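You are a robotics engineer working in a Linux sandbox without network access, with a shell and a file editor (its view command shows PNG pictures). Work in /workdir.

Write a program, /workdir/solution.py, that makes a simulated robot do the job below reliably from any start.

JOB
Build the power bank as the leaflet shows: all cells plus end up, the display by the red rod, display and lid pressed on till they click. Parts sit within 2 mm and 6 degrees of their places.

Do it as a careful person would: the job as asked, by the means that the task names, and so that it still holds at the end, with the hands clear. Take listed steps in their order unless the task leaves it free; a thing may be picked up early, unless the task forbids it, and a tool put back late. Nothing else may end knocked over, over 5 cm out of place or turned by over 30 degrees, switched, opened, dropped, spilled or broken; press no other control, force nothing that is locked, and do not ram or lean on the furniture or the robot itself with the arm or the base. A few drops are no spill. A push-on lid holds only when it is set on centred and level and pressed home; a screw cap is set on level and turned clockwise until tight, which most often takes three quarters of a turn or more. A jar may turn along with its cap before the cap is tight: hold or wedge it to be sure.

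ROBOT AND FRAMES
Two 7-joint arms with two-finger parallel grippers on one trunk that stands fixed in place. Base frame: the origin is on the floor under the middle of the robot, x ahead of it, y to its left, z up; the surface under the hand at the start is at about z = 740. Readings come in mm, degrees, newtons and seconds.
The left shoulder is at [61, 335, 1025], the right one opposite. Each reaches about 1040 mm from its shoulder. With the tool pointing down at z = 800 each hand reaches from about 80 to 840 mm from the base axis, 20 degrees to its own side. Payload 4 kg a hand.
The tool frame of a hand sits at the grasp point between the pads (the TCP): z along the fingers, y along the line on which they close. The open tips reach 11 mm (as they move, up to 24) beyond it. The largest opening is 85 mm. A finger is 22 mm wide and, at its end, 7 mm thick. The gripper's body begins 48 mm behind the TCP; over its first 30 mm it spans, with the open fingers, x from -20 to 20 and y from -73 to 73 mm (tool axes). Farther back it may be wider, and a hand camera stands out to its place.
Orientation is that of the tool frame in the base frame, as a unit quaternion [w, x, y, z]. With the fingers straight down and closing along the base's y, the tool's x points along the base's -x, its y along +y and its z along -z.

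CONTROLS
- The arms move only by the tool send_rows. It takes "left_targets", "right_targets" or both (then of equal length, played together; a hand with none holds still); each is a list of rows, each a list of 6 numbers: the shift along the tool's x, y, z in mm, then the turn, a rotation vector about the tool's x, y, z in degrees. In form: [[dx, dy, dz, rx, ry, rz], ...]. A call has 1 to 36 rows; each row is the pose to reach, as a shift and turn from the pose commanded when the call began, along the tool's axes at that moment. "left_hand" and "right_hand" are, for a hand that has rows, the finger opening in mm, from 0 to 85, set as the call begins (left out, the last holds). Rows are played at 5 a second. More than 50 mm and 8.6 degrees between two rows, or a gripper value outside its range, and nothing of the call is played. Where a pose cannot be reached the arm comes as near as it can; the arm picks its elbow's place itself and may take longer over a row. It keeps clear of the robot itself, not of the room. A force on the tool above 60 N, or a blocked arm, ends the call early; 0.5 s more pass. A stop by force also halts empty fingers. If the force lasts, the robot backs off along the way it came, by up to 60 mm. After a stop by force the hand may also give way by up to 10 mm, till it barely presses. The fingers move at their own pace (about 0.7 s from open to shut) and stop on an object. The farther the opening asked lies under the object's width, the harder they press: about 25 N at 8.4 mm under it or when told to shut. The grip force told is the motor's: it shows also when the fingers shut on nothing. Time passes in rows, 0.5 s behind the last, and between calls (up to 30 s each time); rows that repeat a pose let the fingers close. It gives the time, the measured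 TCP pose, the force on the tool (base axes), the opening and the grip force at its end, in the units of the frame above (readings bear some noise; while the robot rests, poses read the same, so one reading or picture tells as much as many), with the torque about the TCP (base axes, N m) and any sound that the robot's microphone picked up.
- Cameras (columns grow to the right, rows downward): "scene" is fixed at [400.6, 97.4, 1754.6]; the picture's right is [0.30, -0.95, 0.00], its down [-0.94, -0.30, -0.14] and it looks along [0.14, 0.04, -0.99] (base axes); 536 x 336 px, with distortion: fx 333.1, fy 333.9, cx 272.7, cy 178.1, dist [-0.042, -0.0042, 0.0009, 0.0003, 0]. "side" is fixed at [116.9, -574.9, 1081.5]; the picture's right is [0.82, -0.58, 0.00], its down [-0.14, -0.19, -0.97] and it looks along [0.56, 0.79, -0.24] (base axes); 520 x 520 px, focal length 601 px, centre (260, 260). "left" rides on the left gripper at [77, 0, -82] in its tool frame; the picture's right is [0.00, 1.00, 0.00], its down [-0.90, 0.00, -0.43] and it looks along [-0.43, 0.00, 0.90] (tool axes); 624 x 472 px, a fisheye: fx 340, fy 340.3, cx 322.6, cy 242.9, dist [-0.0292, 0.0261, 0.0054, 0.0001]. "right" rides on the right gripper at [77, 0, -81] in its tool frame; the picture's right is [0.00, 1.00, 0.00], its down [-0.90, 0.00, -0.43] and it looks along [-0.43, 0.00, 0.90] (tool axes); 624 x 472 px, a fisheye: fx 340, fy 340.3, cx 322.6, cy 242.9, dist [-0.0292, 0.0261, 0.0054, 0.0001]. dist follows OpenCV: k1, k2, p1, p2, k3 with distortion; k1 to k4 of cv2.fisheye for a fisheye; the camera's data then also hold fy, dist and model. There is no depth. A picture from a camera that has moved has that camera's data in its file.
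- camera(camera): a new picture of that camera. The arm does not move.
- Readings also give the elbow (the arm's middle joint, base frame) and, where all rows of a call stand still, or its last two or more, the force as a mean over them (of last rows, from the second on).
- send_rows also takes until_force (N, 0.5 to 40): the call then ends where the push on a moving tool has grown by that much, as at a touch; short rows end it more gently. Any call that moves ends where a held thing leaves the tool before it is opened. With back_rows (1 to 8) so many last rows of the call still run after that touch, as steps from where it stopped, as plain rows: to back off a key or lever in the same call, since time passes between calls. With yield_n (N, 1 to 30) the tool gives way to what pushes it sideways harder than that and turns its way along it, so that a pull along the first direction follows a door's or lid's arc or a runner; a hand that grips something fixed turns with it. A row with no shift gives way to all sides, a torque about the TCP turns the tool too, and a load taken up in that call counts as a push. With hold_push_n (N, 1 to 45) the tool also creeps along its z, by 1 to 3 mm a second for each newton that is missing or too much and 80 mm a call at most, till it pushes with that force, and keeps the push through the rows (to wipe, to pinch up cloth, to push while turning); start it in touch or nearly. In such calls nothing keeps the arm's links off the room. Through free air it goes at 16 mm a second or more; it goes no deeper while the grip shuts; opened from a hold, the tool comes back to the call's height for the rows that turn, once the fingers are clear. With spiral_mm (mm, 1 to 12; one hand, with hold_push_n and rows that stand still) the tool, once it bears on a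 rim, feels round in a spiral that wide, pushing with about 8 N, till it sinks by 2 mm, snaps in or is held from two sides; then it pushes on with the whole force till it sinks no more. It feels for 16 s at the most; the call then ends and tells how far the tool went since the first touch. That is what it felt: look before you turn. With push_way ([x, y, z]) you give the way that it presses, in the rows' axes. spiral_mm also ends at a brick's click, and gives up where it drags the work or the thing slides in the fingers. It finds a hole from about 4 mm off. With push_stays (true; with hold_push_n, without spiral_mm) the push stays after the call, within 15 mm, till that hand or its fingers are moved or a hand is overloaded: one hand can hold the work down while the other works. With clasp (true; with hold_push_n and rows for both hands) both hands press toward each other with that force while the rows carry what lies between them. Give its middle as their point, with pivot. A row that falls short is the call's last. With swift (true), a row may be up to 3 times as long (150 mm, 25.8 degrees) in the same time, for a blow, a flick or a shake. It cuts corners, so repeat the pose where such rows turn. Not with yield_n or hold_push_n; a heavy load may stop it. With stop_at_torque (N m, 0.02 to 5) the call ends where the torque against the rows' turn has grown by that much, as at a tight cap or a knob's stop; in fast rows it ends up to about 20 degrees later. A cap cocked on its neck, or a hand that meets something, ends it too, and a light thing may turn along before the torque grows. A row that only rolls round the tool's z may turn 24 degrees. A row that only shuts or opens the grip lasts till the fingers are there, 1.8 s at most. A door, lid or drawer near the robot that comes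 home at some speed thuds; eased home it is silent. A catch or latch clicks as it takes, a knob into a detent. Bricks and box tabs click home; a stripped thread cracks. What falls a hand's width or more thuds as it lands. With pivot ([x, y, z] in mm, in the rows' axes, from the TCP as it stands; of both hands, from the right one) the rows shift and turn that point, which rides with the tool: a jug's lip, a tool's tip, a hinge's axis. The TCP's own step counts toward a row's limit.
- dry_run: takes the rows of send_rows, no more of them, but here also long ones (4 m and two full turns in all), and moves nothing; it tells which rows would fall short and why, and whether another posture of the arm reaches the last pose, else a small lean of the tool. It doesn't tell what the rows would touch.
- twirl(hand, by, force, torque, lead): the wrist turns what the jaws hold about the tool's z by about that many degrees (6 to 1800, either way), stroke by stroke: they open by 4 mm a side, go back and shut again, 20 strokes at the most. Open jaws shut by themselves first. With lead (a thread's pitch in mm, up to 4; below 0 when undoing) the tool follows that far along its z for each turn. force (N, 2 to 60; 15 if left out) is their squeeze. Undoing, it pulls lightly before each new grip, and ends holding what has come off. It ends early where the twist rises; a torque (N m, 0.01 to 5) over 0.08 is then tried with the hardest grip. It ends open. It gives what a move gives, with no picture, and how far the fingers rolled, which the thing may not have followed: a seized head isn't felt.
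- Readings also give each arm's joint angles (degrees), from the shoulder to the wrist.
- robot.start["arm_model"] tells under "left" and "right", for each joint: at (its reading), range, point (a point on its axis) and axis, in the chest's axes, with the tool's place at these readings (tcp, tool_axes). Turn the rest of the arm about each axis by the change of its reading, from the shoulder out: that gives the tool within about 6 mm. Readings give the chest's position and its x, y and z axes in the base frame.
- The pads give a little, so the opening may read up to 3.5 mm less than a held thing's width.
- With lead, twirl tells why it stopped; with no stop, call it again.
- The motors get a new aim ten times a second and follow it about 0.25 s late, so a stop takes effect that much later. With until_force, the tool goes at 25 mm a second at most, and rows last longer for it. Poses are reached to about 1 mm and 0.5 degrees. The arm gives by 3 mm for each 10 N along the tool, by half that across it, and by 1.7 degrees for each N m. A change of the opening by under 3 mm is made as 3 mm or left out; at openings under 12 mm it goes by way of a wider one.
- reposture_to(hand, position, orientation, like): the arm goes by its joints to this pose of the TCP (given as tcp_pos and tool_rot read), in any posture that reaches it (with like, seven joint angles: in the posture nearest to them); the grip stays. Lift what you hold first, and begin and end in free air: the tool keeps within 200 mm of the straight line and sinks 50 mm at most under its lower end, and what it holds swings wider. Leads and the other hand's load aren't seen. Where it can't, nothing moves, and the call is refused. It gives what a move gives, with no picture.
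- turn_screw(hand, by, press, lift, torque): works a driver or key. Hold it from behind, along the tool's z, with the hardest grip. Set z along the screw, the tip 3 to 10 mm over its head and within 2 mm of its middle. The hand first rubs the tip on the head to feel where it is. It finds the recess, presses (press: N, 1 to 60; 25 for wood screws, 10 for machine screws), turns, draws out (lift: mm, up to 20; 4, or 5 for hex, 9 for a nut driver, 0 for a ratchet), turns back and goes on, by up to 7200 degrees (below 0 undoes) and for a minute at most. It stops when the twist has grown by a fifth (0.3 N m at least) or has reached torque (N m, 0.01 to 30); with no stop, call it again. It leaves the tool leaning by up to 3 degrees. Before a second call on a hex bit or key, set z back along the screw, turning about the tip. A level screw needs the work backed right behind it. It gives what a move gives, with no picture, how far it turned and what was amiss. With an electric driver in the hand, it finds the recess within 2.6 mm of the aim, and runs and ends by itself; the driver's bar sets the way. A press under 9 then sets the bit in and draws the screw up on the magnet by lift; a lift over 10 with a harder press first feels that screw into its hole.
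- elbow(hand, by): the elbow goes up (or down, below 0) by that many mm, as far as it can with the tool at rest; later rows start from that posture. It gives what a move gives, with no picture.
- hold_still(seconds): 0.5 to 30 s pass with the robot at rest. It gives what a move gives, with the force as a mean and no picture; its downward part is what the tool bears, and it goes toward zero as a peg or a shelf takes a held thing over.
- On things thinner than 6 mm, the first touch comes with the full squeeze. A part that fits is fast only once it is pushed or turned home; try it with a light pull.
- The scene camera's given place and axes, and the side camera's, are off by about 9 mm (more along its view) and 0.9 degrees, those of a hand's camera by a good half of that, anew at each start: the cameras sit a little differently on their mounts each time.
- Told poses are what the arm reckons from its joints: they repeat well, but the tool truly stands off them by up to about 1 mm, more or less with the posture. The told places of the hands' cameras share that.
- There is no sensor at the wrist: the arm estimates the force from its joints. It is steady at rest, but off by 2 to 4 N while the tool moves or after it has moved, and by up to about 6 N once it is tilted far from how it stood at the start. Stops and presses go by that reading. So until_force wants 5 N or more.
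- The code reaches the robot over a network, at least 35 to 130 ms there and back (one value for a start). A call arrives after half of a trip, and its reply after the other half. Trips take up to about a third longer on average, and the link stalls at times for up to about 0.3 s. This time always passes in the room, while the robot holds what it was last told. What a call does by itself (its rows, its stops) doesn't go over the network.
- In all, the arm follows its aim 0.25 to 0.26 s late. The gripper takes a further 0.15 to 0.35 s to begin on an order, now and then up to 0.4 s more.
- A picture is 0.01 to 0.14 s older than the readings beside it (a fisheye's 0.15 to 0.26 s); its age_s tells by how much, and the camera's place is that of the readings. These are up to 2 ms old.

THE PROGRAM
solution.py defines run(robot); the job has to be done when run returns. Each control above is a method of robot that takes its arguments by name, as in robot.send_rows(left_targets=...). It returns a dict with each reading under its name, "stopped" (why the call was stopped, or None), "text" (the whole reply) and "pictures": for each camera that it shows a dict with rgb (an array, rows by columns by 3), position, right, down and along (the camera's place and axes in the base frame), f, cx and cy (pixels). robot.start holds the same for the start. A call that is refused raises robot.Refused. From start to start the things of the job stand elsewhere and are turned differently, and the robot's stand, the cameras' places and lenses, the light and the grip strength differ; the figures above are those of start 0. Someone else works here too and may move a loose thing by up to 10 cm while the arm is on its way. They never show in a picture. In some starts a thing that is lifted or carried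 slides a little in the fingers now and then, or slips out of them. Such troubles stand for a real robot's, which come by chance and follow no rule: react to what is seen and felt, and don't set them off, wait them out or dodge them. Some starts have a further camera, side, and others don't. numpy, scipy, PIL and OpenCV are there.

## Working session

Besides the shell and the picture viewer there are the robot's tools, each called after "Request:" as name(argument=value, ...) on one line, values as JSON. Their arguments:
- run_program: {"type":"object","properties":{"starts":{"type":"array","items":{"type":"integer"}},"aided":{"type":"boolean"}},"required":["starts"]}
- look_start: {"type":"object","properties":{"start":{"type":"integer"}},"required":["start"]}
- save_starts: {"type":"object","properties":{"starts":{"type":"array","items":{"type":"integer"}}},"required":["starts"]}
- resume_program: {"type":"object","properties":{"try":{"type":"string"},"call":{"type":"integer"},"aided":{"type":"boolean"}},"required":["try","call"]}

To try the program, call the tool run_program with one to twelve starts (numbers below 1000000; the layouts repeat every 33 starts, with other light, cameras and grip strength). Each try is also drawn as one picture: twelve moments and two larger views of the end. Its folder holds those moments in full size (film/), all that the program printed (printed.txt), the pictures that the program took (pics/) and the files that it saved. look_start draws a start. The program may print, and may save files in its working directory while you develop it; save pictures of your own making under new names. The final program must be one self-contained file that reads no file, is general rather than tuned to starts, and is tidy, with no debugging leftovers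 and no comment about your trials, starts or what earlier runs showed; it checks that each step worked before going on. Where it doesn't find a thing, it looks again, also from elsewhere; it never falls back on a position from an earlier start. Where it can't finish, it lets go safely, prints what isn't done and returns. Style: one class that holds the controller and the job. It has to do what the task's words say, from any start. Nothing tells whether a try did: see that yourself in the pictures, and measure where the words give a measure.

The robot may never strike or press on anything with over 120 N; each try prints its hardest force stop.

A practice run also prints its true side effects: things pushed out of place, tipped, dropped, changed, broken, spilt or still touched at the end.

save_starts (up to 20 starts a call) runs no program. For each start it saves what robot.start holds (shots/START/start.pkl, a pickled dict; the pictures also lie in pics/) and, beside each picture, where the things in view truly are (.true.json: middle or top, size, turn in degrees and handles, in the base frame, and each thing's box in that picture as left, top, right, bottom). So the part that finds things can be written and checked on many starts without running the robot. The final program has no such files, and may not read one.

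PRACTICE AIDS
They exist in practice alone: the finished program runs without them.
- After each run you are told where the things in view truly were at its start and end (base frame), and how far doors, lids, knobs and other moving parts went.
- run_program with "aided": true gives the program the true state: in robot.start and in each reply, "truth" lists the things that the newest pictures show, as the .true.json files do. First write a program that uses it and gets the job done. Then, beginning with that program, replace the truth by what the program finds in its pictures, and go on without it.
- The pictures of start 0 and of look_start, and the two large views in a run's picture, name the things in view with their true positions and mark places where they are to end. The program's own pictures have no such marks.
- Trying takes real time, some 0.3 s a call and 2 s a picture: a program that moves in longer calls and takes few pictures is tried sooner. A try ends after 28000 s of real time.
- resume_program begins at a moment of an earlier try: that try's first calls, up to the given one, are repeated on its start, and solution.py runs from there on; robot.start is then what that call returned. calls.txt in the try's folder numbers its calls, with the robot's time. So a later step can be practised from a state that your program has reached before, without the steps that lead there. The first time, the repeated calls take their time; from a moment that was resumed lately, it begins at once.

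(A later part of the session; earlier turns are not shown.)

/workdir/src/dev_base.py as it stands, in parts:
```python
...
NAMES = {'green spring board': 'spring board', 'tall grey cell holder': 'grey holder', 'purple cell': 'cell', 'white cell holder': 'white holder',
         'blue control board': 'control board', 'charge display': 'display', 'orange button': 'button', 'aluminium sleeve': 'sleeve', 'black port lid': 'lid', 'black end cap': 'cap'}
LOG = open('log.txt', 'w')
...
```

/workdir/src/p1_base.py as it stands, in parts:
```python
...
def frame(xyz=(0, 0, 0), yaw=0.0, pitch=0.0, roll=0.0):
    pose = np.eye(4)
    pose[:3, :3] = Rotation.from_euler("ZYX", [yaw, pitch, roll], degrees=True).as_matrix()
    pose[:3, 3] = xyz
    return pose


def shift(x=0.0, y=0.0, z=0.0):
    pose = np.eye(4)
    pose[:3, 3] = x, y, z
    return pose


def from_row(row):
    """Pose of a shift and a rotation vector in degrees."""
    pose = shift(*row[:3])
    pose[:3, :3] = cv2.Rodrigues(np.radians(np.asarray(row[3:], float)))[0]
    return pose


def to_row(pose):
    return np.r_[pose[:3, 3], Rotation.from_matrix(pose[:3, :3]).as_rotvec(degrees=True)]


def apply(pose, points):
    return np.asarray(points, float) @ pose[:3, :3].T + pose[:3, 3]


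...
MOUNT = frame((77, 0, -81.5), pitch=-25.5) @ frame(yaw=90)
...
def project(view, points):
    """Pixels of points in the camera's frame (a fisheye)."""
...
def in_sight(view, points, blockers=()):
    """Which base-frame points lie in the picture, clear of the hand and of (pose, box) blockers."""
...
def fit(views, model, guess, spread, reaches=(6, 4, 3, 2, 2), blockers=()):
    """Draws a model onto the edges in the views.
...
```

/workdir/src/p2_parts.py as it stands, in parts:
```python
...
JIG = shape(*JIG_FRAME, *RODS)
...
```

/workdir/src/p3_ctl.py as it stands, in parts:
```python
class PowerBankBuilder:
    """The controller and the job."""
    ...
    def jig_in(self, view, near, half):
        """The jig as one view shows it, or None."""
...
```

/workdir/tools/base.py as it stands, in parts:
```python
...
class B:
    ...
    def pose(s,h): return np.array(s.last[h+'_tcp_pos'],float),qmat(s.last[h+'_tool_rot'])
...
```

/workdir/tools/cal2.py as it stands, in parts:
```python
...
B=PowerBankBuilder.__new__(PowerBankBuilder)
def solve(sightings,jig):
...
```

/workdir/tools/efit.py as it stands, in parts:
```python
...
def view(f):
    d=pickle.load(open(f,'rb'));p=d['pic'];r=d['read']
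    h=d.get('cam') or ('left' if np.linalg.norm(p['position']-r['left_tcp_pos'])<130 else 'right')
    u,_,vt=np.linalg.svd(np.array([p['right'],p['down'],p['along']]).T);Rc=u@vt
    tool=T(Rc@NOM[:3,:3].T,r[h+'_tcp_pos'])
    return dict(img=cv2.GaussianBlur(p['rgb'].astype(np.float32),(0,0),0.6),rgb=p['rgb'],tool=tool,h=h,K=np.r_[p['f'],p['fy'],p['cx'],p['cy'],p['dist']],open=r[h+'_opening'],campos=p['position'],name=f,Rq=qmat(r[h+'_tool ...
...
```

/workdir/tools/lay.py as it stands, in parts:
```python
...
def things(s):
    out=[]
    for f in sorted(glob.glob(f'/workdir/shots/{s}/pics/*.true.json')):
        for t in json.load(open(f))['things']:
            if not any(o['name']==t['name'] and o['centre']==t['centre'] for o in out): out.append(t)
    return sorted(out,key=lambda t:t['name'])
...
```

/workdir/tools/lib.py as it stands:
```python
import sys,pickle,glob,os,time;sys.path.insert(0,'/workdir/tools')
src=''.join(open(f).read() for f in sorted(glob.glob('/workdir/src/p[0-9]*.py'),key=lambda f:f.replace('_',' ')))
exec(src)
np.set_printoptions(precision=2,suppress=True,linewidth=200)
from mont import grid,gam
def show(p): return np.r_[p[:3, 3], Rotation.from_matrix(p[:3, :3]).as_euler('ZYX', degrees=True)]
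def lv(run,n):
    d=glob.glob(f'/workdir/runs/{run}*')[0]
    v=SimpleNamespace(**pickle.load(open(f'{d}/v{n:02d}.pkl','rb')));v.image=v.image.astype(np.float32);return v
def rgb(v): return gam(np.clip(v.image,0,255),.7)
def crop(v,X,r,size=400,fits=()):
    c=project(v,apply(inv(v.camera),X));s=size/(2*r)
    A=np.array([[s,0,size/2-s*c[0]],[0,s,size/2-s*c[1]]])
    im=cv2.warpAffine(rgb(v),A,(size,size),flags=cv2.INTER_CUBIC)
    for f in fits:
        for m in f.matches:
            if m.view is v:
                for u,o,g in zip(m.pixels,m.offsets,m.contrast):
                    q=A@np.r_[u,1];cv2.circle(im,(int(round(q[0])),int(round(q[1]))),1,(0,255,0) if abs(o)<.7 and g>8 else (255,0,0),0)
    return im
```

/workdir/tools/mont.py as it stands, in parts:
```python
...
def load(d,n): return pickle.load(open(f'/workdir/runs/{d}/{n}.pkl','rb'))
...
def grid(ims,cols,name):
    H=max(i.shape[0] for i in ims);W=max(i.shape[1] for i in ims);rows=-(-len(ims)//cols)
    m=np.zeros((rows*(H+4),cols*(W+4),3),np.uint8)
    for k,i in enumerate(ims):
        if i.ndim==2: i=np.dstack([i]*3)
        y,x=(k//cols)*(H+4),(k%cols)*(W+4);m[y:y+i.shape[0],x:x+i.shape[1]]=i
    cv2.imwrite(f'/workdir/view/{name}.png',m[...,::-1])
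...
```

View /workdir/start0/pics/000_scene.png

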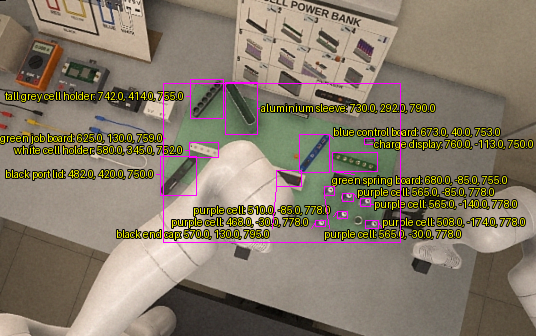

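```bash
cd /workdir/tools; sed -i "s#d=glob.glob(f'/workdir/runs/{run}\*')\[0\]#run=run.rstrip('/');d=f'/workdir/runs/{run}';d=d if os.path.isdir(d) else sorted(glob.glob(d+'*'))[0]#" lib.py; time python3 cal2.py; cat lay.py mont.py
```

```text
13 left [0.88, 0.88, 0.83, 0.88, 0.86, 0.85, 0.9, 0.89, 0.9]
     [ 3.   -2.66 -2.76 -0.03  0.26 -0.35 -0.45 -0.03 -3.52  0.01  0.02  0.72] 0.32 7
     [ 3.67 -3.09 -3.39 -0.18 -0.04  0.18 -0.37 -0.06 -3.63 -0.04  0.04  0.13] 0.29 9
13 right [0.86, 0.91, 0.78, 0.83, 0.94, 0.8, 0.86, 0.81]
     [ 0.6   6.09  0.14 -0.2   0.26 -0.22 -0.38  0.13 -0.06  0.04 -0.   -0.26] 0.22 10
     [ 0.98  6.2  -0.04 -0.19  0.25 -0.51 -0.37  0.13 -0.08  0.03  0.05  0.03] 0.23 6
22 left [0.85, 0.91, 0.8, 0.87, 0.83, 0.87, 0.89, 0.78, 0.89]
     [ 6.46  6.39  6.88 -0.68  0.31  1.03 -0.1  -0.12 -0.11 -0.    0.11  0.09] 0.23 8
     [ 6.09  6.51  6.74 -0.66  0.37  1.15 -0.18 -0.15 -0.13  0.01 -0.02  0.01] 0.23 7
22 right [0.85, 0.91, 0.83, 0.84, 0.92, 0.83, 0.87, 0.83]
     [ 0.61  2.76 -1.26 -0.01  0.15  0.23 -0.42 -0.21 -0.28  0.05 -0.01 -0.87] 0.23 5
     [ 0.36  3.05 -1.46  0.04  0.44 -0.58 -0.41 -0.22 -0.25  0.07 -0.    0.01] 0.23 7
29 left [0.86, 0.87, 0.8, 0.85, 0.86, 0.82, 0.87, 0.92, 0.89]
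     [ 0.98  2.44 -2.32  0.16 -0.23 -0.03 -0.12  0.07 -0.23  0.08 -0.06 -0.35] 0.24 5
     [ 0.69  2.72 -2.43  0.22 -0.06 -0.39 -0.09  0.05 -0.2   0.12 -0.07  0.06] 0.23 5
29 right [0.86, 0.79, 0.78, 0.84, 0.85, 0.82, 0.73, 0.81]
     [-4.79  0.2  12.29 -0.3   0.61 -0.96 -0.34  0.19 -1.4  -0.02 -0.01  1.02] 0.22 7
     [-4.37  0.51 12.43 -0.18  0.25 -0.15 -0.38  0.26 -1.48  0.01  0.01  0.11] 0.24 7
3 left [0.86, 0.89, 0.82, 0.9, 0.86, 0.83, 0.88, 0.87, 0.85]
     [ 2.92 -3.47 -9.02 -0.04  0.37 -0.06 -0.05 -0.23 -0.12  0.    0.01  0.36] 0.2 6
     [ 3.19 -3.4  -8.95 -0.02  0.22  0.28 -0.03 -0.26 -0.13  0.   -0.04 -0.02] 0.2 6
3 right [0.89, 0.88, 0.83, 0.84, 0.87, 0.83, 0.91, 0.84]
     [ 0.92 -4.44  1.42  0.7  -0.37  0.64  0.4   0.19 -0.21  0.04 -0.22 -0.7 ] 0.23 6
     [ 1.23 -4.25  1.24  0.73 -0.29 -0.01  0.45  0.19 -0.25  0.05 -0.09 -0.04] 0.23 7
26 left [0.88, 0.9, 0.8, 0.87, 0.87, 0.84, 0.87, 0.83, 0.88]
     [ 2.14  1.21 -2.09 -0.15  0.07  0.3   0.16 -0.33 -0.15  0.03 -0.25 -0.63] 0.18 5
     [ 2.31  1.14 -2.09 -0.16  0.17 -0.24  0.21 -0.31 -0.13  0.01 -0.11 -0.06] 0.18 5
26 right [0.85, 0.84, 0.78, 0.77, 0.88, 0.84, 0.85, 0.87]
     [-2.64 -3.27  8.31 -0.27 -0.26 -0.31 -1.2  -0.39  0.66  0.07 -0.01 -0.11] 0.23 14
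     [-2.64 -3.24  8.18 -0.28 -0.18 -0.6  -1.2  -0.42  0.71  0.06  0.01  0.2 ] 0.23 7
10 left [0.89, 0.86, 0.79, 0.92, 0.53, 0.86, 0.7, 0.92, 0.87]
     [-0.91 -2.18 -7.12 -0.19  0.15  0.12 -0.72  0.13  0.24  0.25 -0.21 -0.25] 0.19 5
     [-0.91 -2.79 -7.35 -0.36  0.24 -0.23 -0.7   0.12  0.21  0.14 -0.07  0.12] 0.2 7
10 right [0.86, 0.89, 0.82, 0.86, 0.9, 0.87, 0.88, 0.85]
     [ 1.38  1.43 -1.49  0.18  0.    0.08 -0.72  0.08  0.78  0.31 -0.08 -0.53] 0.19 7
     [ 1.47  1.22 -1.88  0.1   0.13 -0.49 -0.69  0.07  0.77  0.27  0.01  0.05] 0.22 6
import json,glob,sys,pickle
def things(s):
    out=[]
    for f in sorted(glob.glob(f'/workdir/shots/{s}/pics/*.true.json')):
        for t in json.load(open(f))['things']:
            if not any(o['name']==t['name'] and o['centre']==t['centre'] for o in out): out.append(t)
    return sorted(out,key=lambda t:t['name'])
if __name__=='__main__':
  for s in sys.argv[1:]:
    st=pickle.load(open(f'/workdir/shots/{s}/start.pkl','rb'))
    print('==',s,list(st['pictures']),st['left_tcp_pos'],st['right_tcp_pos'],st['chest position'])
    for t in things(s): print('  ',t['name'],t['centre'],t['size'],t['yaw'],t['tilt'],t['foot_top_z'],{k:v for k,v in t.items() if k not in('name','centre','size','yaw','tilt','foot_top_z','box')} or '')
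import sys,pickle;sys.path.insert(0,'/workdir/tools')
from cam import *
def load(d,n): return pickle.load(open(f'/workdir/runs/{d}/{n}.pkl','rb'))
def persp(p,target,halfw,halfh,scale,up=None):
    """virtual pinhole view centred on target; scale px/mm at the target"""
    o=np.array(p['position']);z=np.array(target,float)-o;D=np.linalg.norm(z);z/=D
    r=-np.array(p['right']);r-=z*(r@z);r/=np.linalg.norm(r);dn=np.cross(z,r)
    u,v=np.meshgrid(np.arange(-halfw*scale,halfw*scale)/scale,np.arange(-halfh*scale,halfh*scale)/scale)
    X=np.array(target)+u[...,None]*r+v[...,None]*dn
    uv=project(p,X).astype(np.float32)
    return cv2.remap(p['rgb'],uv[...,0],uv[...,1],cv2.INTER_CUBIC)
def ortho(p,c,yaw,halfw,halfh,scale):
    """top view on plane z=c[2]; picture right = direction yaw"""
    a=np.radians(yaw);r=np.array([np.cos(a),np.sin(a),0]);dn=np.array([np.sin(a),-np.cos(a),0])
    u,v=np.meshgrid(np.arange(-halfw*scale,halfw*scale)/scale,np.arange(-halfh*scale,halfh*scale)/scale)
    X=np.array(c,float)+u[...,None]*r+v[...,None]*dn
    uv=project(p,X).astype(np.float32)
    return cv2.remap(p['rgb'],uv[...,0],uv[...,1],cv2.INTER_CUBIC)
def grid(ims,cols,name):
    H=max(i.shape[0] for i in ims);W=max(i.shape[1] for i in ims);rows=-(-len(ims)//cols)
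    m=np.zeros((rows*(H+4),cols*(W+4),3),np.uint8)
    for k,i in enumerate(ims):
        if i.ndim==2: i=np.dstack([i]*3)
        y,x=(k//cols)*(H+4),(k%cols)*(W+4);m[y:y+i.shape[0],x:x+i.shape[1]]=i
    cv2.imwrite(f'/workdir/view/{name}.png',m[...,::-1])
def gam(im,g=0.6): return (255*(im/255.)**g).astype(np.uint8)
real	0m29.454s
user	0m35.093s
sys	0m0.172s
```

```bash
cd /workdir/tools; cat > t.py <<'E'
from lib import *
M=pickle.load(open('/workdir/runs/017_start32/meta.pkl','rb'))
grid([rgb(lv('017_start32',i)) for i in M['survey']],3) if True else 0
E
python3 t.py; ls -la ../view
```

```text
total 25096
drwxr-xr-x 2 agent agent    4096 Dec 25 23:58 .
drwxr-xr-x 9 agent agent    4096 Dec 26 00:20 ..
-rw-r--r-- 1 agent agent 2042033 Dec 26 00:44 a.png
-rw-r--r-- 1 agent agent 2180598 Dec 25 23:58 b.png
-rw-r--r-- 1 agent agent 1325501 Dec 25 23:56 l0.png
-rw-r--r-- 1 agent agent 1325501 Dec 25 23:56 leaf0.png
-rw-r--r-- 1 agent agent 1263494 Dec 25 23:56 leafB0.png
-rw-r--r-- 1 agent agent 1253084 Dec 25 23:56 leafB1.png
-rw-r--r-- 1 agent agent 1215866 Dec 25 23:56 leafB2.png
-rw-r--r-- 1 agent agent 1139917 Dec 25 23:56 leafB3.png
-rw-r--r-- 1 agent agent 1235092 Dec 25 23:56 leafM0.png
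-rw-r--r-- 1 agent agent 1335667 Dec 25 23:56 leafM1.png
-rw-r--r-- 1 agent agent 1377033 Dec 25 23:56 leafM2.png
-rw-r--r-- 1 agent agent 1325801 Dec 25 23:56 leafM3.png
-rw-r--r-- 1 agent agent 1309445 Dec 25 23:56 leafT0.png
-rw-r--r-- 1 agent agent 1397545 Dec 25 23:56 leafT1.png
-rw-r--r-- 1 agent agent 1357431 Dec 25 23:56 leafT2.png
-rw-r--r-- 1 agent agent 1287081 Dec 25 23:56 leafT3.png
-rw-r--r-- 1 agent agent 3283305 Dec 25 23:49 scenes.pngTraceback (most recent call last):
  File "/workdir/tools/t.py", line 3, in <module>
    grid([rgb(lv('017_start32',i)) for i in M['survey']],3) if True else 0
    ~~~~^^^^^^^^^^^^^^^^^^^^^^^^^^^^^^^^^^^^^^^^^^^^^^^^^^^
TypeError: grid() missing 1 required positional argument: 'name'
```

```bash
cd /workdir/tools; cat > t.py <<'E'
from cal2 import *
for s,h,idx in ((13,'left',[1,2,3,4,5,6,7,10,0]),(29,'right',[11,12,13,14,15,16,17,20])):
    run=f'017_start{s}/';M=pickle.load(open(f'/workdir/runs/{run}meta.pkl','rb'))
    J=frame((round(M['jl'][0,3],-1),round(M['jl'][1,3],-1),756.5),-90)
    V=[lv(run,i) for i in idx]
    for v in V: v.camera=v.tool@MOUNT
    S=[B.jig_in(v,J[:3,3],(130,130)) for v in V]
    u,m,n=solve(S,J);print(u)
    for v,f0 in zip(V,S):
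        v.camera=v.tool@MOUNT@from_row(u[:6])
        f=fit([v],JIG,J@from_row(u[6:]),(3,3,5,1,1,1))
        print(show(v.tool),to_row(inv(J)@f.pose),round(f.score,2))
E
python3 t.py; grep -v jig_in ../runs/017_start13/log.txt | head -12
```

```text
[ 3.67 -3.09 -3.39 -0.18 -0.04  0.18 -0.37 -0.06 -3.63 -0.04  0.04  0.13]
[ 544.6    84.7   887.      0.11  -15.21 -179.95] [-0.03 -0.07 -3.23 -0.11 -0.35  0.  ] 0.88
[581.3  147.4  886.9  -60.17 -15.24 179.95] [ 1.69 -0.31 -2.1   0.16 -0.03  0.08] 0.88
[ 617.2    79.5   904.7   -89.95   15.07 -179.82] [-0.51  0.06 -3.63 -0.05  0.23  0.13] 0.83
[ 621.8    84.5   904.5    -0.12   15.05 -179.63] [-0.66  0.28 -3.21 -0.09 -0.    0.22] 0.88
[ 618.8    89.7   904.5    69.94   15.01 -179.75] [-0.4  -0.26 -2.75 -0.1  -0.25  0.17] 0.86
[616.4   11.5  886.2   90.19 -15.14 179.85] [-2.34  0.14 -4.19 -0.01 -0.55  0.32] 0.85
[ 699.6   180.8   958.      0.16   -0.   -179.99] [-0.49  1.17 -1.89  0.26  0.18  0.04] 0.9
[ 490.    180.2   958.      0.04   -0.04 -179.89] [-0.48 -0.39 -2.45 -0.23  0.26  0.16] 0.89
[565.   149.4  976.3   -0.02   0.15 179.92] [-0.57 -0.19 -3.89 -0.14 -0.22  0.18] 0.9
[-4.37  0.51 12.43 -0.18  0.25 -0.15 -0.38  0.26 -1.48  0.01  0.01  0.11]
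[546.6  179.9  891.6   -0.02 -15.09 179.95] [-0.32  0.2  -1.52  0.05  0.    0.15] 0.86
[ 559.5   217.5   893.5   -59.41  -10.88 -167.44] [-0.11  0.23 -1.46  0.03  0.03  0.11] 0.79
[ 616.9   172.6   911.    -89.9    15.72 -178.89] [-0.29  0.32 -1.18 -0.25 -0.15  0.1 ] 0.78
[ 591.2   153.8   905.3    -1.16    2.21 -169.6 ] [-0.51  0.27 -1.27  0.07 -0.06  0.1 ] 0.84
[ 589.4   151.5   904.4    20.32    0.96 -174.67] [-0.22  0.3  -1.49 -0.    0.02  0.11] 0.85
[ 580.6   100.7   884.5    43.52  -17.27 -168.54] [-1.24  0.29 -0.5  -0.09 -1.32  0.13] 0.82
[ 606.5    22.4   934.5   -37.74    1.44 -172.4 ] [ 0.53  0.58 -0.37 -0.07 -0.14  0.13] 0.73
[ 522.5    83.9   967.    -25.19    6.07 -177.36] [-0.56  0.1  -0.96  0.09 -0.26  0.03] 0.8
  mv right [ 330.1 -418.6 1001.1] err [ 0.1   0.48 -1.1   0.11 -0.23 -0.  ] None [-50.3, 1.3, -32.3, 114.4, 0.8, 64.7, 17.7] True
  mv left [565.  149.3 976.5] err [ 0.    0.7   0.5  -0.11 -0.23 -0.  ] None [17.6, 34.1, -3.3, 72.0, 1.8, 74.0, -20.9] True
first 1
  mv left [544.8  84.8 886.9] err [ 0.76 -0.44 -0.14  0.01  0.17 -0.11] None [32.3, 32.4, 1.7, 95.9, 10.9, 39.3, -38.7] True
  mv left [581.2 147.3 887.1] err [ 0.48 -0.7  -0.42 -0.16  0.2   0.3 ] None [-5.5, 38.6, -30.0, 90.5, 11.2, 44.0, 35.9] True
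  mv left [617.1  79.3 904.3] err [ 0.14 -0.37  0.36  0.08 -0.03 -0.01] None [23.0, 56.0, -22.0, 47.8, 30.2, 88.6, 49.3] True
  mv left [621.7  84.4 904.4] err [ 0.03 -0.04  0.29  0.47 -0.06  0.05] None [17.9, 63.5, -14.1, 29.4, 6.6, 101.7, -25.1] True
  mv left [618.7  89.8 904.8] err [ 0.71 -0.01 -0.31  0.32 -0.08  0.01] None [11.9, 48.5, -8.2, 60.7, -9.3, 72.2, -84.5] True
  mv left [616.5  11.6 885.8] err [-0.32 -0.23  0.71 -0.06  0.03 -0.17] None [38.2, 62.1, 10.1, 34.7, 3.8, 91.8, -123.2] True
JL [619.97  80.45 752.98 -89.28   0.01   0.01] [ 2.99 -2.66 -2.76 -0.03  0.26 -0.35]
  mv left [699.7 181.  958. ] err [-0.27 -0.55 -0.02  0.    0.   -0.11] None [9.6, 55.2, -12.3, 35.3, 10.1, 90.1, -16.8] True
  mv left [699.9 380.2 958.2] err [-0.07  0.25 -0.22  0.    0.   -0.23] None [-9.2, 52.1, -14.3, 42.1, 11.2, 86.7, -0.5] True
```

```bash
cd /workdir/tools; cat > cal3.py <<'E'
from lib import *
B=PowerBankBuilder.__new__(PowerBankBuilder)
def solve(sightings,jig,lens=False,zs=0.01,free=0):
        for found in sightings:
            found.flip = frame(yaw=180 * (found.pose[:3, 0] @ jig[:3, 0] < 0))
        n=len(sightings)
        def misfit(unknown):
            errors = [unknown[:12] * np.r_[[0.1] * 3, [1] * 3, 0.01,0.01,zs, 20, 20, 0.1], unknown[12:16]*(0.01 if lens else 1e3), unknown[16:]*(free or 1e3)]
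            for k,found in enumerate(sightings):
                pairs = found.matches[0]
                camera = shift(*unknown[16+3*k:19+3*k])@pairs.view.tool @ MOUNT @ from_row(unknown[:6])
                points = apply(inv(camera) @ jig @ from_row(unknown[6:12]) @ found.flip, pairs.points)
                L=np.array(pairs.view.lens,float);L[:2]*=1+unknown[12]/100;L[2:4]+=unknown[13:15];L[4]+=unknown[15]/100
                error = np.sum((project(SimpleNamespace(lens=L), points) - pairs.pixels) * pairs.normals, 1) - pairs.offsets
                errors.append(error * np.sqrt(pairs.weights))
            return np.concatenate(errors)
        unknown = least_squares(misfit, np.zeros(16+3*n), loss="soft_l1").x
        r = least_squares(misfit, unknown, loss="cauchy", f_scale=0.5);unknown=r.x
        return unknown,np.median(np.abs(r.fun)),r.nfev
if __name__=='__main__':
  for s,h in ((13,'left'),(29,'right'),(22,'left'),(26,'right')):
    run=f'017_start{s}/';M=pickle.load(open(f'/workdir/runs/{run}meta.pkl','rb'))
    J=frame((round(M['jl'][0,3],-1),round(M['jl'][1,3],-1),756.5),-90)
    idx=dict(left=[1,2,3,4,5,6,7,10,0],right=[11,12,13,14,15,16,17,20])[h]
    V=[lv(run,i) for i in idx]
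    for v in V: v.camera=v.tool@MOUNT
    S=[B.jig_in(v,J[:3,3],(130,130)) for v in V]
    print(s,h,np.array(V[0].lens))
    for k in (dict(),dict(lens=True),dict(free=1)):
        u,m,n=solve([f for f in S if f],J,**k);print('    ',u[:16],round(m,3),n)
    print(u[16:].reshape(-1,3).T)
E
python3 cal3.py
```

```text
13 left [340.   340.3  322.6  242.9   -0.03   0.03   0.01   0.  ]
     [ 3.67 -3.09 -3.39 -0.18 -0.04  0.18 -0.37 -0.06 -3.62 -0.04  0.04  0.13 -0.    0.    0.   -0.  ] 0.287 9
     [ 4.08 -3.09 -1.93 -0.17  0.9   0.35 -0.45 -0.06 -3.54 -0.01 -0.01  0.05 -0.48  6.18  0.03  0.09] 0.274 6
     [ 2.96 -1.06 -4.69 -0.04  0.15 -0.09 -0.63 -0.22 -1.02  0.05  0.03  0.49 -0.    0.    0.   -0.  ] 0.176 6
[[ 1.01  0.52 -0.5  -0.35  0.18 -0.13 -1.1   0.11  0.08]
 [ 0.63  1.27 -0.04 -0.2   0.25 -0.3   0.68 -0.47 -0.19]
 [ 0.51 -0.7   0.38  0.08 -0.66  1.53 -0.38 -0.48  0.47]]
29 right [340.   340.3  322.6  242.9   -0.03   0.03   0.01   0.  ]
     [-4.37  0.51 12.43 -0.18  0.25 -0.15 -0.38  0.26 -1.48  0.01  0.01  0.11 -0.    0.    0.   -0.  ] 0.236 7
     [-4.36  0.66 12.65 -0.79  0.26 -0.21 -0.4   0.28 -1.46  0.   -0.    0.16 -0.21  0.    3.69  0.3 ] 0.237 7
     [-4.42  0.75 11.83 -0.22  0.35 -0.5  -0.32  0.03 -0.64 -0.02 -0.01  0.48  0.    0.    0.   -0.  ] 0.212 8
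[[ 0.08  0.04 -0.34 -0.14 -0.19 -0.09  0.52  0.47]
 [-0.07  0.09  0.09 -0.15  0.1  -0.1   0.64 -0.9 ]
 [ 0.32  0.07 -0.01  0.1   0.17 -0.11 -0.89 -0.3 ]]
22 left [340.   340.3  322.6  242.9   -0.03   0.03   0.01   0.  ]
     [ 6.09  6.51  6.74 -0.66  0.37  1.15 -0.18 -0.15 -0.13  0.01 -0.02  0.01 -0.   -0.    0.    0.  ] 0.225 7
     [ 6.05  6.54  7.43 -0.88  0.27  1.18 -0.17 -0.14 -0.11  0.01 -0.01 -0.03 -0.32 -0.57  1.31  0.19] 0.22 6
     [ 6.36  6.28  6.64 -0.72  0.34  1.02 -0.27 -0.07  0.11 -0.02  0.03  0.11  0.    0.   -0.    0.  ] 0.181 9
[[ 0.13 -0.09  0.23 -0.12 -0.09  0.09 -0.3   0.    0.13]
 [-0.02  0.2  -0.07  0.26  0.05  0.1   0.03 -0.44 -0.28]
 [-0.2   0.09  0.05  0.06 -0.31  0.42  0.05 -0.12  0.01]]
26 right [340.   340.3  322.6  242.9   -0.03   0.03   0.01   0.  ]
     [-2.64 -3.24  8.18 -0.28 -0.18 -0.6  -1.2  -0.42  0.71  0.06  0.01  0.2  -0.   -0.    0.   -0.  ] 0.225 7
     [-2.86 -3.37  8.55 -0.62 -0.44 -0.6  -1.21 -0.43  0.7   0.02 -0.02  0.17 -0.11 -1.85  1.77 -0.21] 0.219 7
     [-2.41 -3.04  8.7  -0.19 -0.34 -0.17 -1.17 -0.34  0.28  0.1   0.01 -0.27 -0.    0.    0.   -0.  ] 0.193 10
[[ 0.06  0.07  0.17  0.04  0.2  -0.07 -1.26 -0.52]
 [-0.01 -0.01 -0.08 -0.17  0.08  0.15 -0.1   0.14]
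 [-0.16 -0.07  0.01 -0.03 -0.12 -0.03  0.12  0.44]]
```

```bash
cd /workdir/tools; cat > cal4.py <<'E'
from lib import *
B=PowerBankBuilder.__new__(PowerBankBuilder)
def solve(V,S,jig,zs=0.5,ts=0.4):
    rel=[(v.tool@MOUNT,inv(v.camera)@f.pose@frame(yaw=180*(f.pose[:3,0]@jig[:3,0]<0))) for v,f in zip(V,S) if f]
    def misfit(u):
        site=jig@frame(u[6:9],u[9])
        return np.concatenate([u/[6,6,6,.6,.6,.6,50,50,zs,5]]+[to_row(inv(site)@a@from_row(u[:6])@b)/[.5,.5,.7,2*ts,ts,.1] for a,b in rel])
    r=least_squares(misfit,np.zeros(10));return r.x,r.fun[10:].reshape(-1,6)
if __name__=='__main__':
  out={}
  for s in (1,2,3,7,8,9,10,13,22,26,29,32):
    run=f'017_start{s}/';M=pickle.load(open(f'/workdir/runs/{run}meta.pkl','rb'))
    J=frame((round(M['jl'][0,3],-1),round(M['jl'][1,3],-1),756.5),-90)
    for h,idx in (('left',[1,2,3,4,5,6,7,10,0]),('right',[11,12,13,14,15,16,17,20])):
        V=[lv(run,i) for i in idx]
        for v in V: v.camera=v.tool@MOUNT
        S=[B.jig_in(v,J[:3,3],(130,130)) for v in V]
        u,r=solve(V,S,J);print(s,h[0],u,'rms',np.sqrt((r**2).mean(0)),len(r))
        out[s,h]=(MOUNT@from_row(u[:6]),J@frame(u[6:9],u[9]))
  pickle.dump(out,open('cal17.pkl','wb'))
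E
python3 cal4.py
```

```text
1 l [ 1.95 -2.93 -2.41  0.2   0.14  0.44  0.13 -0.03  0.09  0.01] rms [0.3  0.44 0.46 0.22 0.33 0.6 ] 9
1 r [-3.61 -4.78 10.24  0.63 -0.22  0.07  0.85  0.35  0.23 -0.12] rms [0.44 0.6  0.57 0.16 0.37 0.45] 8
2 l [ 2.41 -3.63 -1.82  0.08  0.62  0.18 -0.18 -0.06 -0.09 -0.02] rms [0.24 0.25 0.26 0.16 0.67 0.47] 9
2 r [-1.87 -2.52 -3.52 -0.22 -0.08 -0.07 -0.05  0.28 -0.21 -0.03] rms [0.25 0.28 0.39 0.1  0.47 0.65] 8
3 l [ 3.63 -3.34 -8.97 -0.01  0.11  0.28 -0.21 -0.22 -0.02 -0.08] rms [0.32 0.36 0.72 0.16 0.56 0.89] 9
3 r [ 1.22 -4.42  1.14  0.68 -0.3  -0.01  0.36  0.1  -0.07 -0.06] rms [0.36 0.35 0.47 0.29 0.69 0.58] 8
7 l [ -2.99  -0.34 -11.83  -0.53  -0.38   0.83   3.88   2.44   4.54  -0.57] rms [13.21  4.15  2.02  0.56  1.15  0.51] 9
7 r [ 1.87 -2.03  8.63 -0.05 -0.37  0.18 -1.73 -0.15  0.09  0.21] rms [0.53 0.37 0.27 0.41 0.5  0.63] 8
8 l [ 4.31 -3.62  7.46 -0.01  0.08 -0.01 -0.32  0.35  0.04  0.02] rms [0.36 0.38 0.45 0.27 0.54 0.49] 9
8 r [ 3.42 -6.66 -7.06  0.24  0.14  0.18 -1.15  1.16  0.11 -0.1 ] rms [0.36 0.59 0.96 0.3  1.14 1.07] 8
9 l [ 3.6   1.79  1.36 -0.21  0.17  0.26 -0.32 -0.07 -0.1  -0.01] rms [0.42 0.48 0.41 0.13 0.35 0.68] 9
9 r [-1.54 -1.71  1.12 -0.    0.37 -0.06 -0.3   0.27 -0.03  0.04] rms [0.3  0.3  0.27 0.21 0.35 0.68] 8
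10 l [  0.7   -4.87 -13.66  -0.41   0.23   0.01   3.05   3.1    4.5   -0.09] rms [13.63  5.08  3.28  0.88  0.9   1.19] 9
10 r [ 1.71  0.09 -1.3  -0.05  0.08 -0.46 -0.75  0.19  0.2  -0.03] rms [0.4  0.38 0.22 0.35 0.75 0.62] 8
13 l [ 3.74 -0.04 -5.26  0.09 -0.11  0.18 -0.57 -0.42 -0.24  0.12] rms [0.74 1.38 1.11 0.32 0.73 0.94] 9
13 r [ 0.2   6.67  0.16 -0.09  0.4  -0.44 -0.38  0.07  0.09 -0.02] rms [0.4  0.47 0.66 0.28 0.98 0.56] 8
22 l [ 6.17  6.26  6.79 -0.71  0.35  1.1  -0.31 -0.08  0.06  0.05] rms [0.38 0.38 0.66 0.2  0.53 0.42] 9
22 r [ 0.2   2.39 -1.63 -0.1   0.47 -0.53 -0.36 -0.21 -0.12 -0.03] rms [0.37 0.32 0.37 0.21 0.76 0.56] 8
26 l [ 2.41  1.   -2.1  -0.18  0.14 -0.22  0.15 -0.27 -0.01 -0.1 ] rms [0.27 0.18 0.47 0.18 0.47 0.57] 9
26 r [-2.16 -3.07  8.9  -0.19 -0.3  -0.5  -1.24 -0.35  0.07  0.06] rms [0.39 0.38 0.3  0.3  0.35 0.5 ] 8
29 l [ 1.65  2.65 -2.19  0.21 -0.27 -0.46 -0.36  0.09 -0.04  0.01] rms [0.53 0.68 0.62 0.33 0.78 1.14] 9
29 r [-4.02  1.85 11.81 -0.02  0.19 -0.18 -0.18  0.01 -0.04  0.1 ] rms [0.72 0.46 0.66 0.2  1.2  0.34] 8
32 l [ 2.68 -5.72 -0.47  0.7   0.08  0.25 -0.54 -0.25 -0.05  0.01] rms [0.37 0.26 0.53 0.21 0.44 0.86] 9
32 r [-1.51  4.06 -1.21 -0.19  0.04  0.17 -0.1  -0.29 -0.08  0.04] rms [0.28 0.17 0.3  0.26 0.25 0.6 ] 8
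```

```bash
cd /workdir/tools; sed -i 's/r=least_squares(misfit,np.zeros(10));/r=least_squares(misfit,least_squares(misfit,np.zeros(10),loss="soft_l1").x,loss="cauchy",f_scale=2);/' cal4.py; python3 cal4.py | grep -E "^(7|10|13) "; cat >> lib.py <<'E'
CAL=pickle.load(open('/workdir/tools/cal17.pkl','rb'))
def survey17(s,idx=(7,8,9,10,17,18,19,20)):
    V=[lv(f'017_start{s}',i) for i in idx]
    for v in V: v.camera=v.tool@CAL[s,v.hand][0]
    return V,CAL[s,'left'][1]
E
cat > t.py <<'E'
from lib import *
V,J=survey17(32)
grid([rgb(v) for v in (V[0],V[1],V[2],V[4],V[5],V[6])],3,'a')
E
python3 t.py
```

```text
7 l [-3.94  3.01 -4.59 -0.21 -0.37  0.25 -0.15 -0.28  0.09 -0.06] rms [17.71  0.35  0.86  0.39  0.95  0.54] 9
7 r [ 1.89 -2.04  8.65 -0.05 -0.37  0.19 -1.73 -0.16  0.08  0.2 ] rms [0.53 0.37 0.27 0.41 0.5  0.63] 8
10 l [-0.41 -2.36 -7.13 -0.27  0.14 -0.24 -0.79  0.08  0.04  0.07] rms [17.84  1.91  2.41  0.96  0.72  1.18] 9
10 r [ 1.68  0.06 -1.3  -0.05  0.08 -0.47 -0.75  0.18  0.2  -0.03] rms [0.39 0.39 0.23 0.35 0.75 0.62] 8
13 l [ 3.73  0.08 -5.36  0.11 -0.09  0.12 -0.61 -0.37 -0.1   0.18] rms [0.71 1.41 1.1  0.33 0.74 0.94] 9
13 r [ 0.15  6.7   0.13 -0.09  0.41 -0.43 -0.37  0.07  0.07 -0.03] rms [0.41 0.46 0.66 0.28 0.99 0.55] 8
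```

View /workdir/view/a.png

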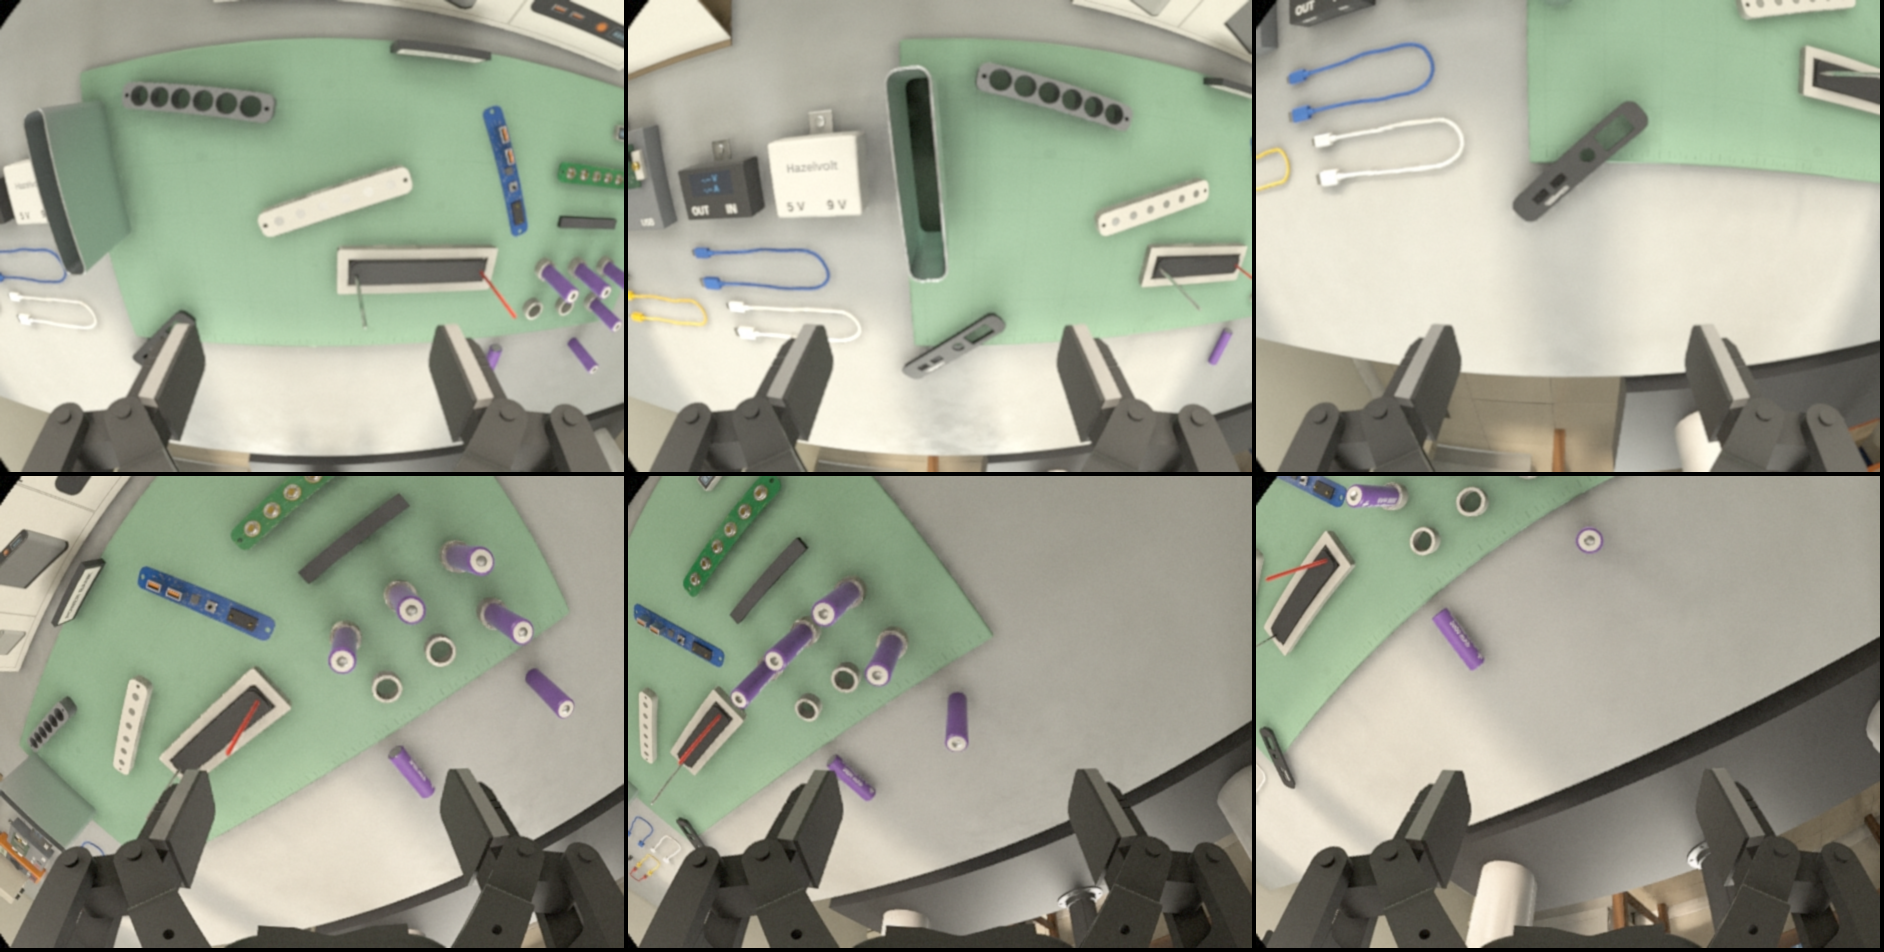

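```bash
cd /workdir/tools; cat > t.py <<'E'
from lib import *
from lay import things
ims=[]
for s in (1,2,3,7,8,9,10,13,22,26,29,32):
    V,J=survey17(s,range(21))
    for t in things(s):
        if t['name'] in('charge display','orange button'):
            X=np.array(t['centre'],float)
            c=[(norm(v.camera[:3,3]-X),k) for k,v in enumerate(V) if in_sight(v,X[None]+[[15,15,0],[-15,-15,0]]).all()]
            if c:
                d,k=min(c);im=crop(V[k],X,26*250/d,220);cv2.putText(im,f"{s} {d:.0f} y{t['yaw']:.0f}",(2,12),0,.45,(255,255,0));ims.append(im)
grid(ims,8,'a')
E
python3 t.py; grep -n "display\|view" ../runs/012*/log.txt ../runs/013*/log.txt | cut -c1-130 | head -30
```

```text
../runs/012_start0/log.txt:3:  view 0
../runs/012_start0/log.txt:11:  view 1
../runs/012_start0/log.txt:16:  view 2
../runs/012_start0/log.txt:20:  view 3
../runs/012_start0/log.txt:25:  view 4
../runs/012_start0/log.txt:29:  view 5
../runs/012_start0/log.txt:37:  view 6
../runs/012_start0/log.txt:42:  view 7
../runs/012_start0/log.txt:46:  view 8
../runs/012_start0/log.txt:51:  view 9
../runs/012_start0/log.txt:55:  view 10
../runs/012_start0/log.txt:63:  view 11
../runs/012_start0/log.txt:75:  view 12
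../runs/012_start0/log.txt:83:  view 13
../runs/012_start0/log.txt:95:  view 14
../runs/012_start0/log.txt:103:  view 15
../runs/012_start0/log.txt:115:  view 16
../runs/012_start0/log.txt:123:  view 17
../runs/012_start0/log.txt:135:  view 18
../runs/012_start0/log.txt:143:  view 19
../runs/012_start0/log.txt:155:  view 20
../runs/012_start0/log.txt:163:  view 21
../runs/012_start0/log.txt:175:  view 22
../runs/012_start0/log.txt:183:  view 23
../runs/012_start0/log.txt:188:  view 24
../runs/012_start0/log.txt:192:  view 25
../runs/012_start0/log.txt:197:  view 26
../runs/013_start0/log.txt:7:  view 0
../runs/013_start0/log.txt:15:  view 1
../runs/013_start0/log.txt:20:  view 2
```

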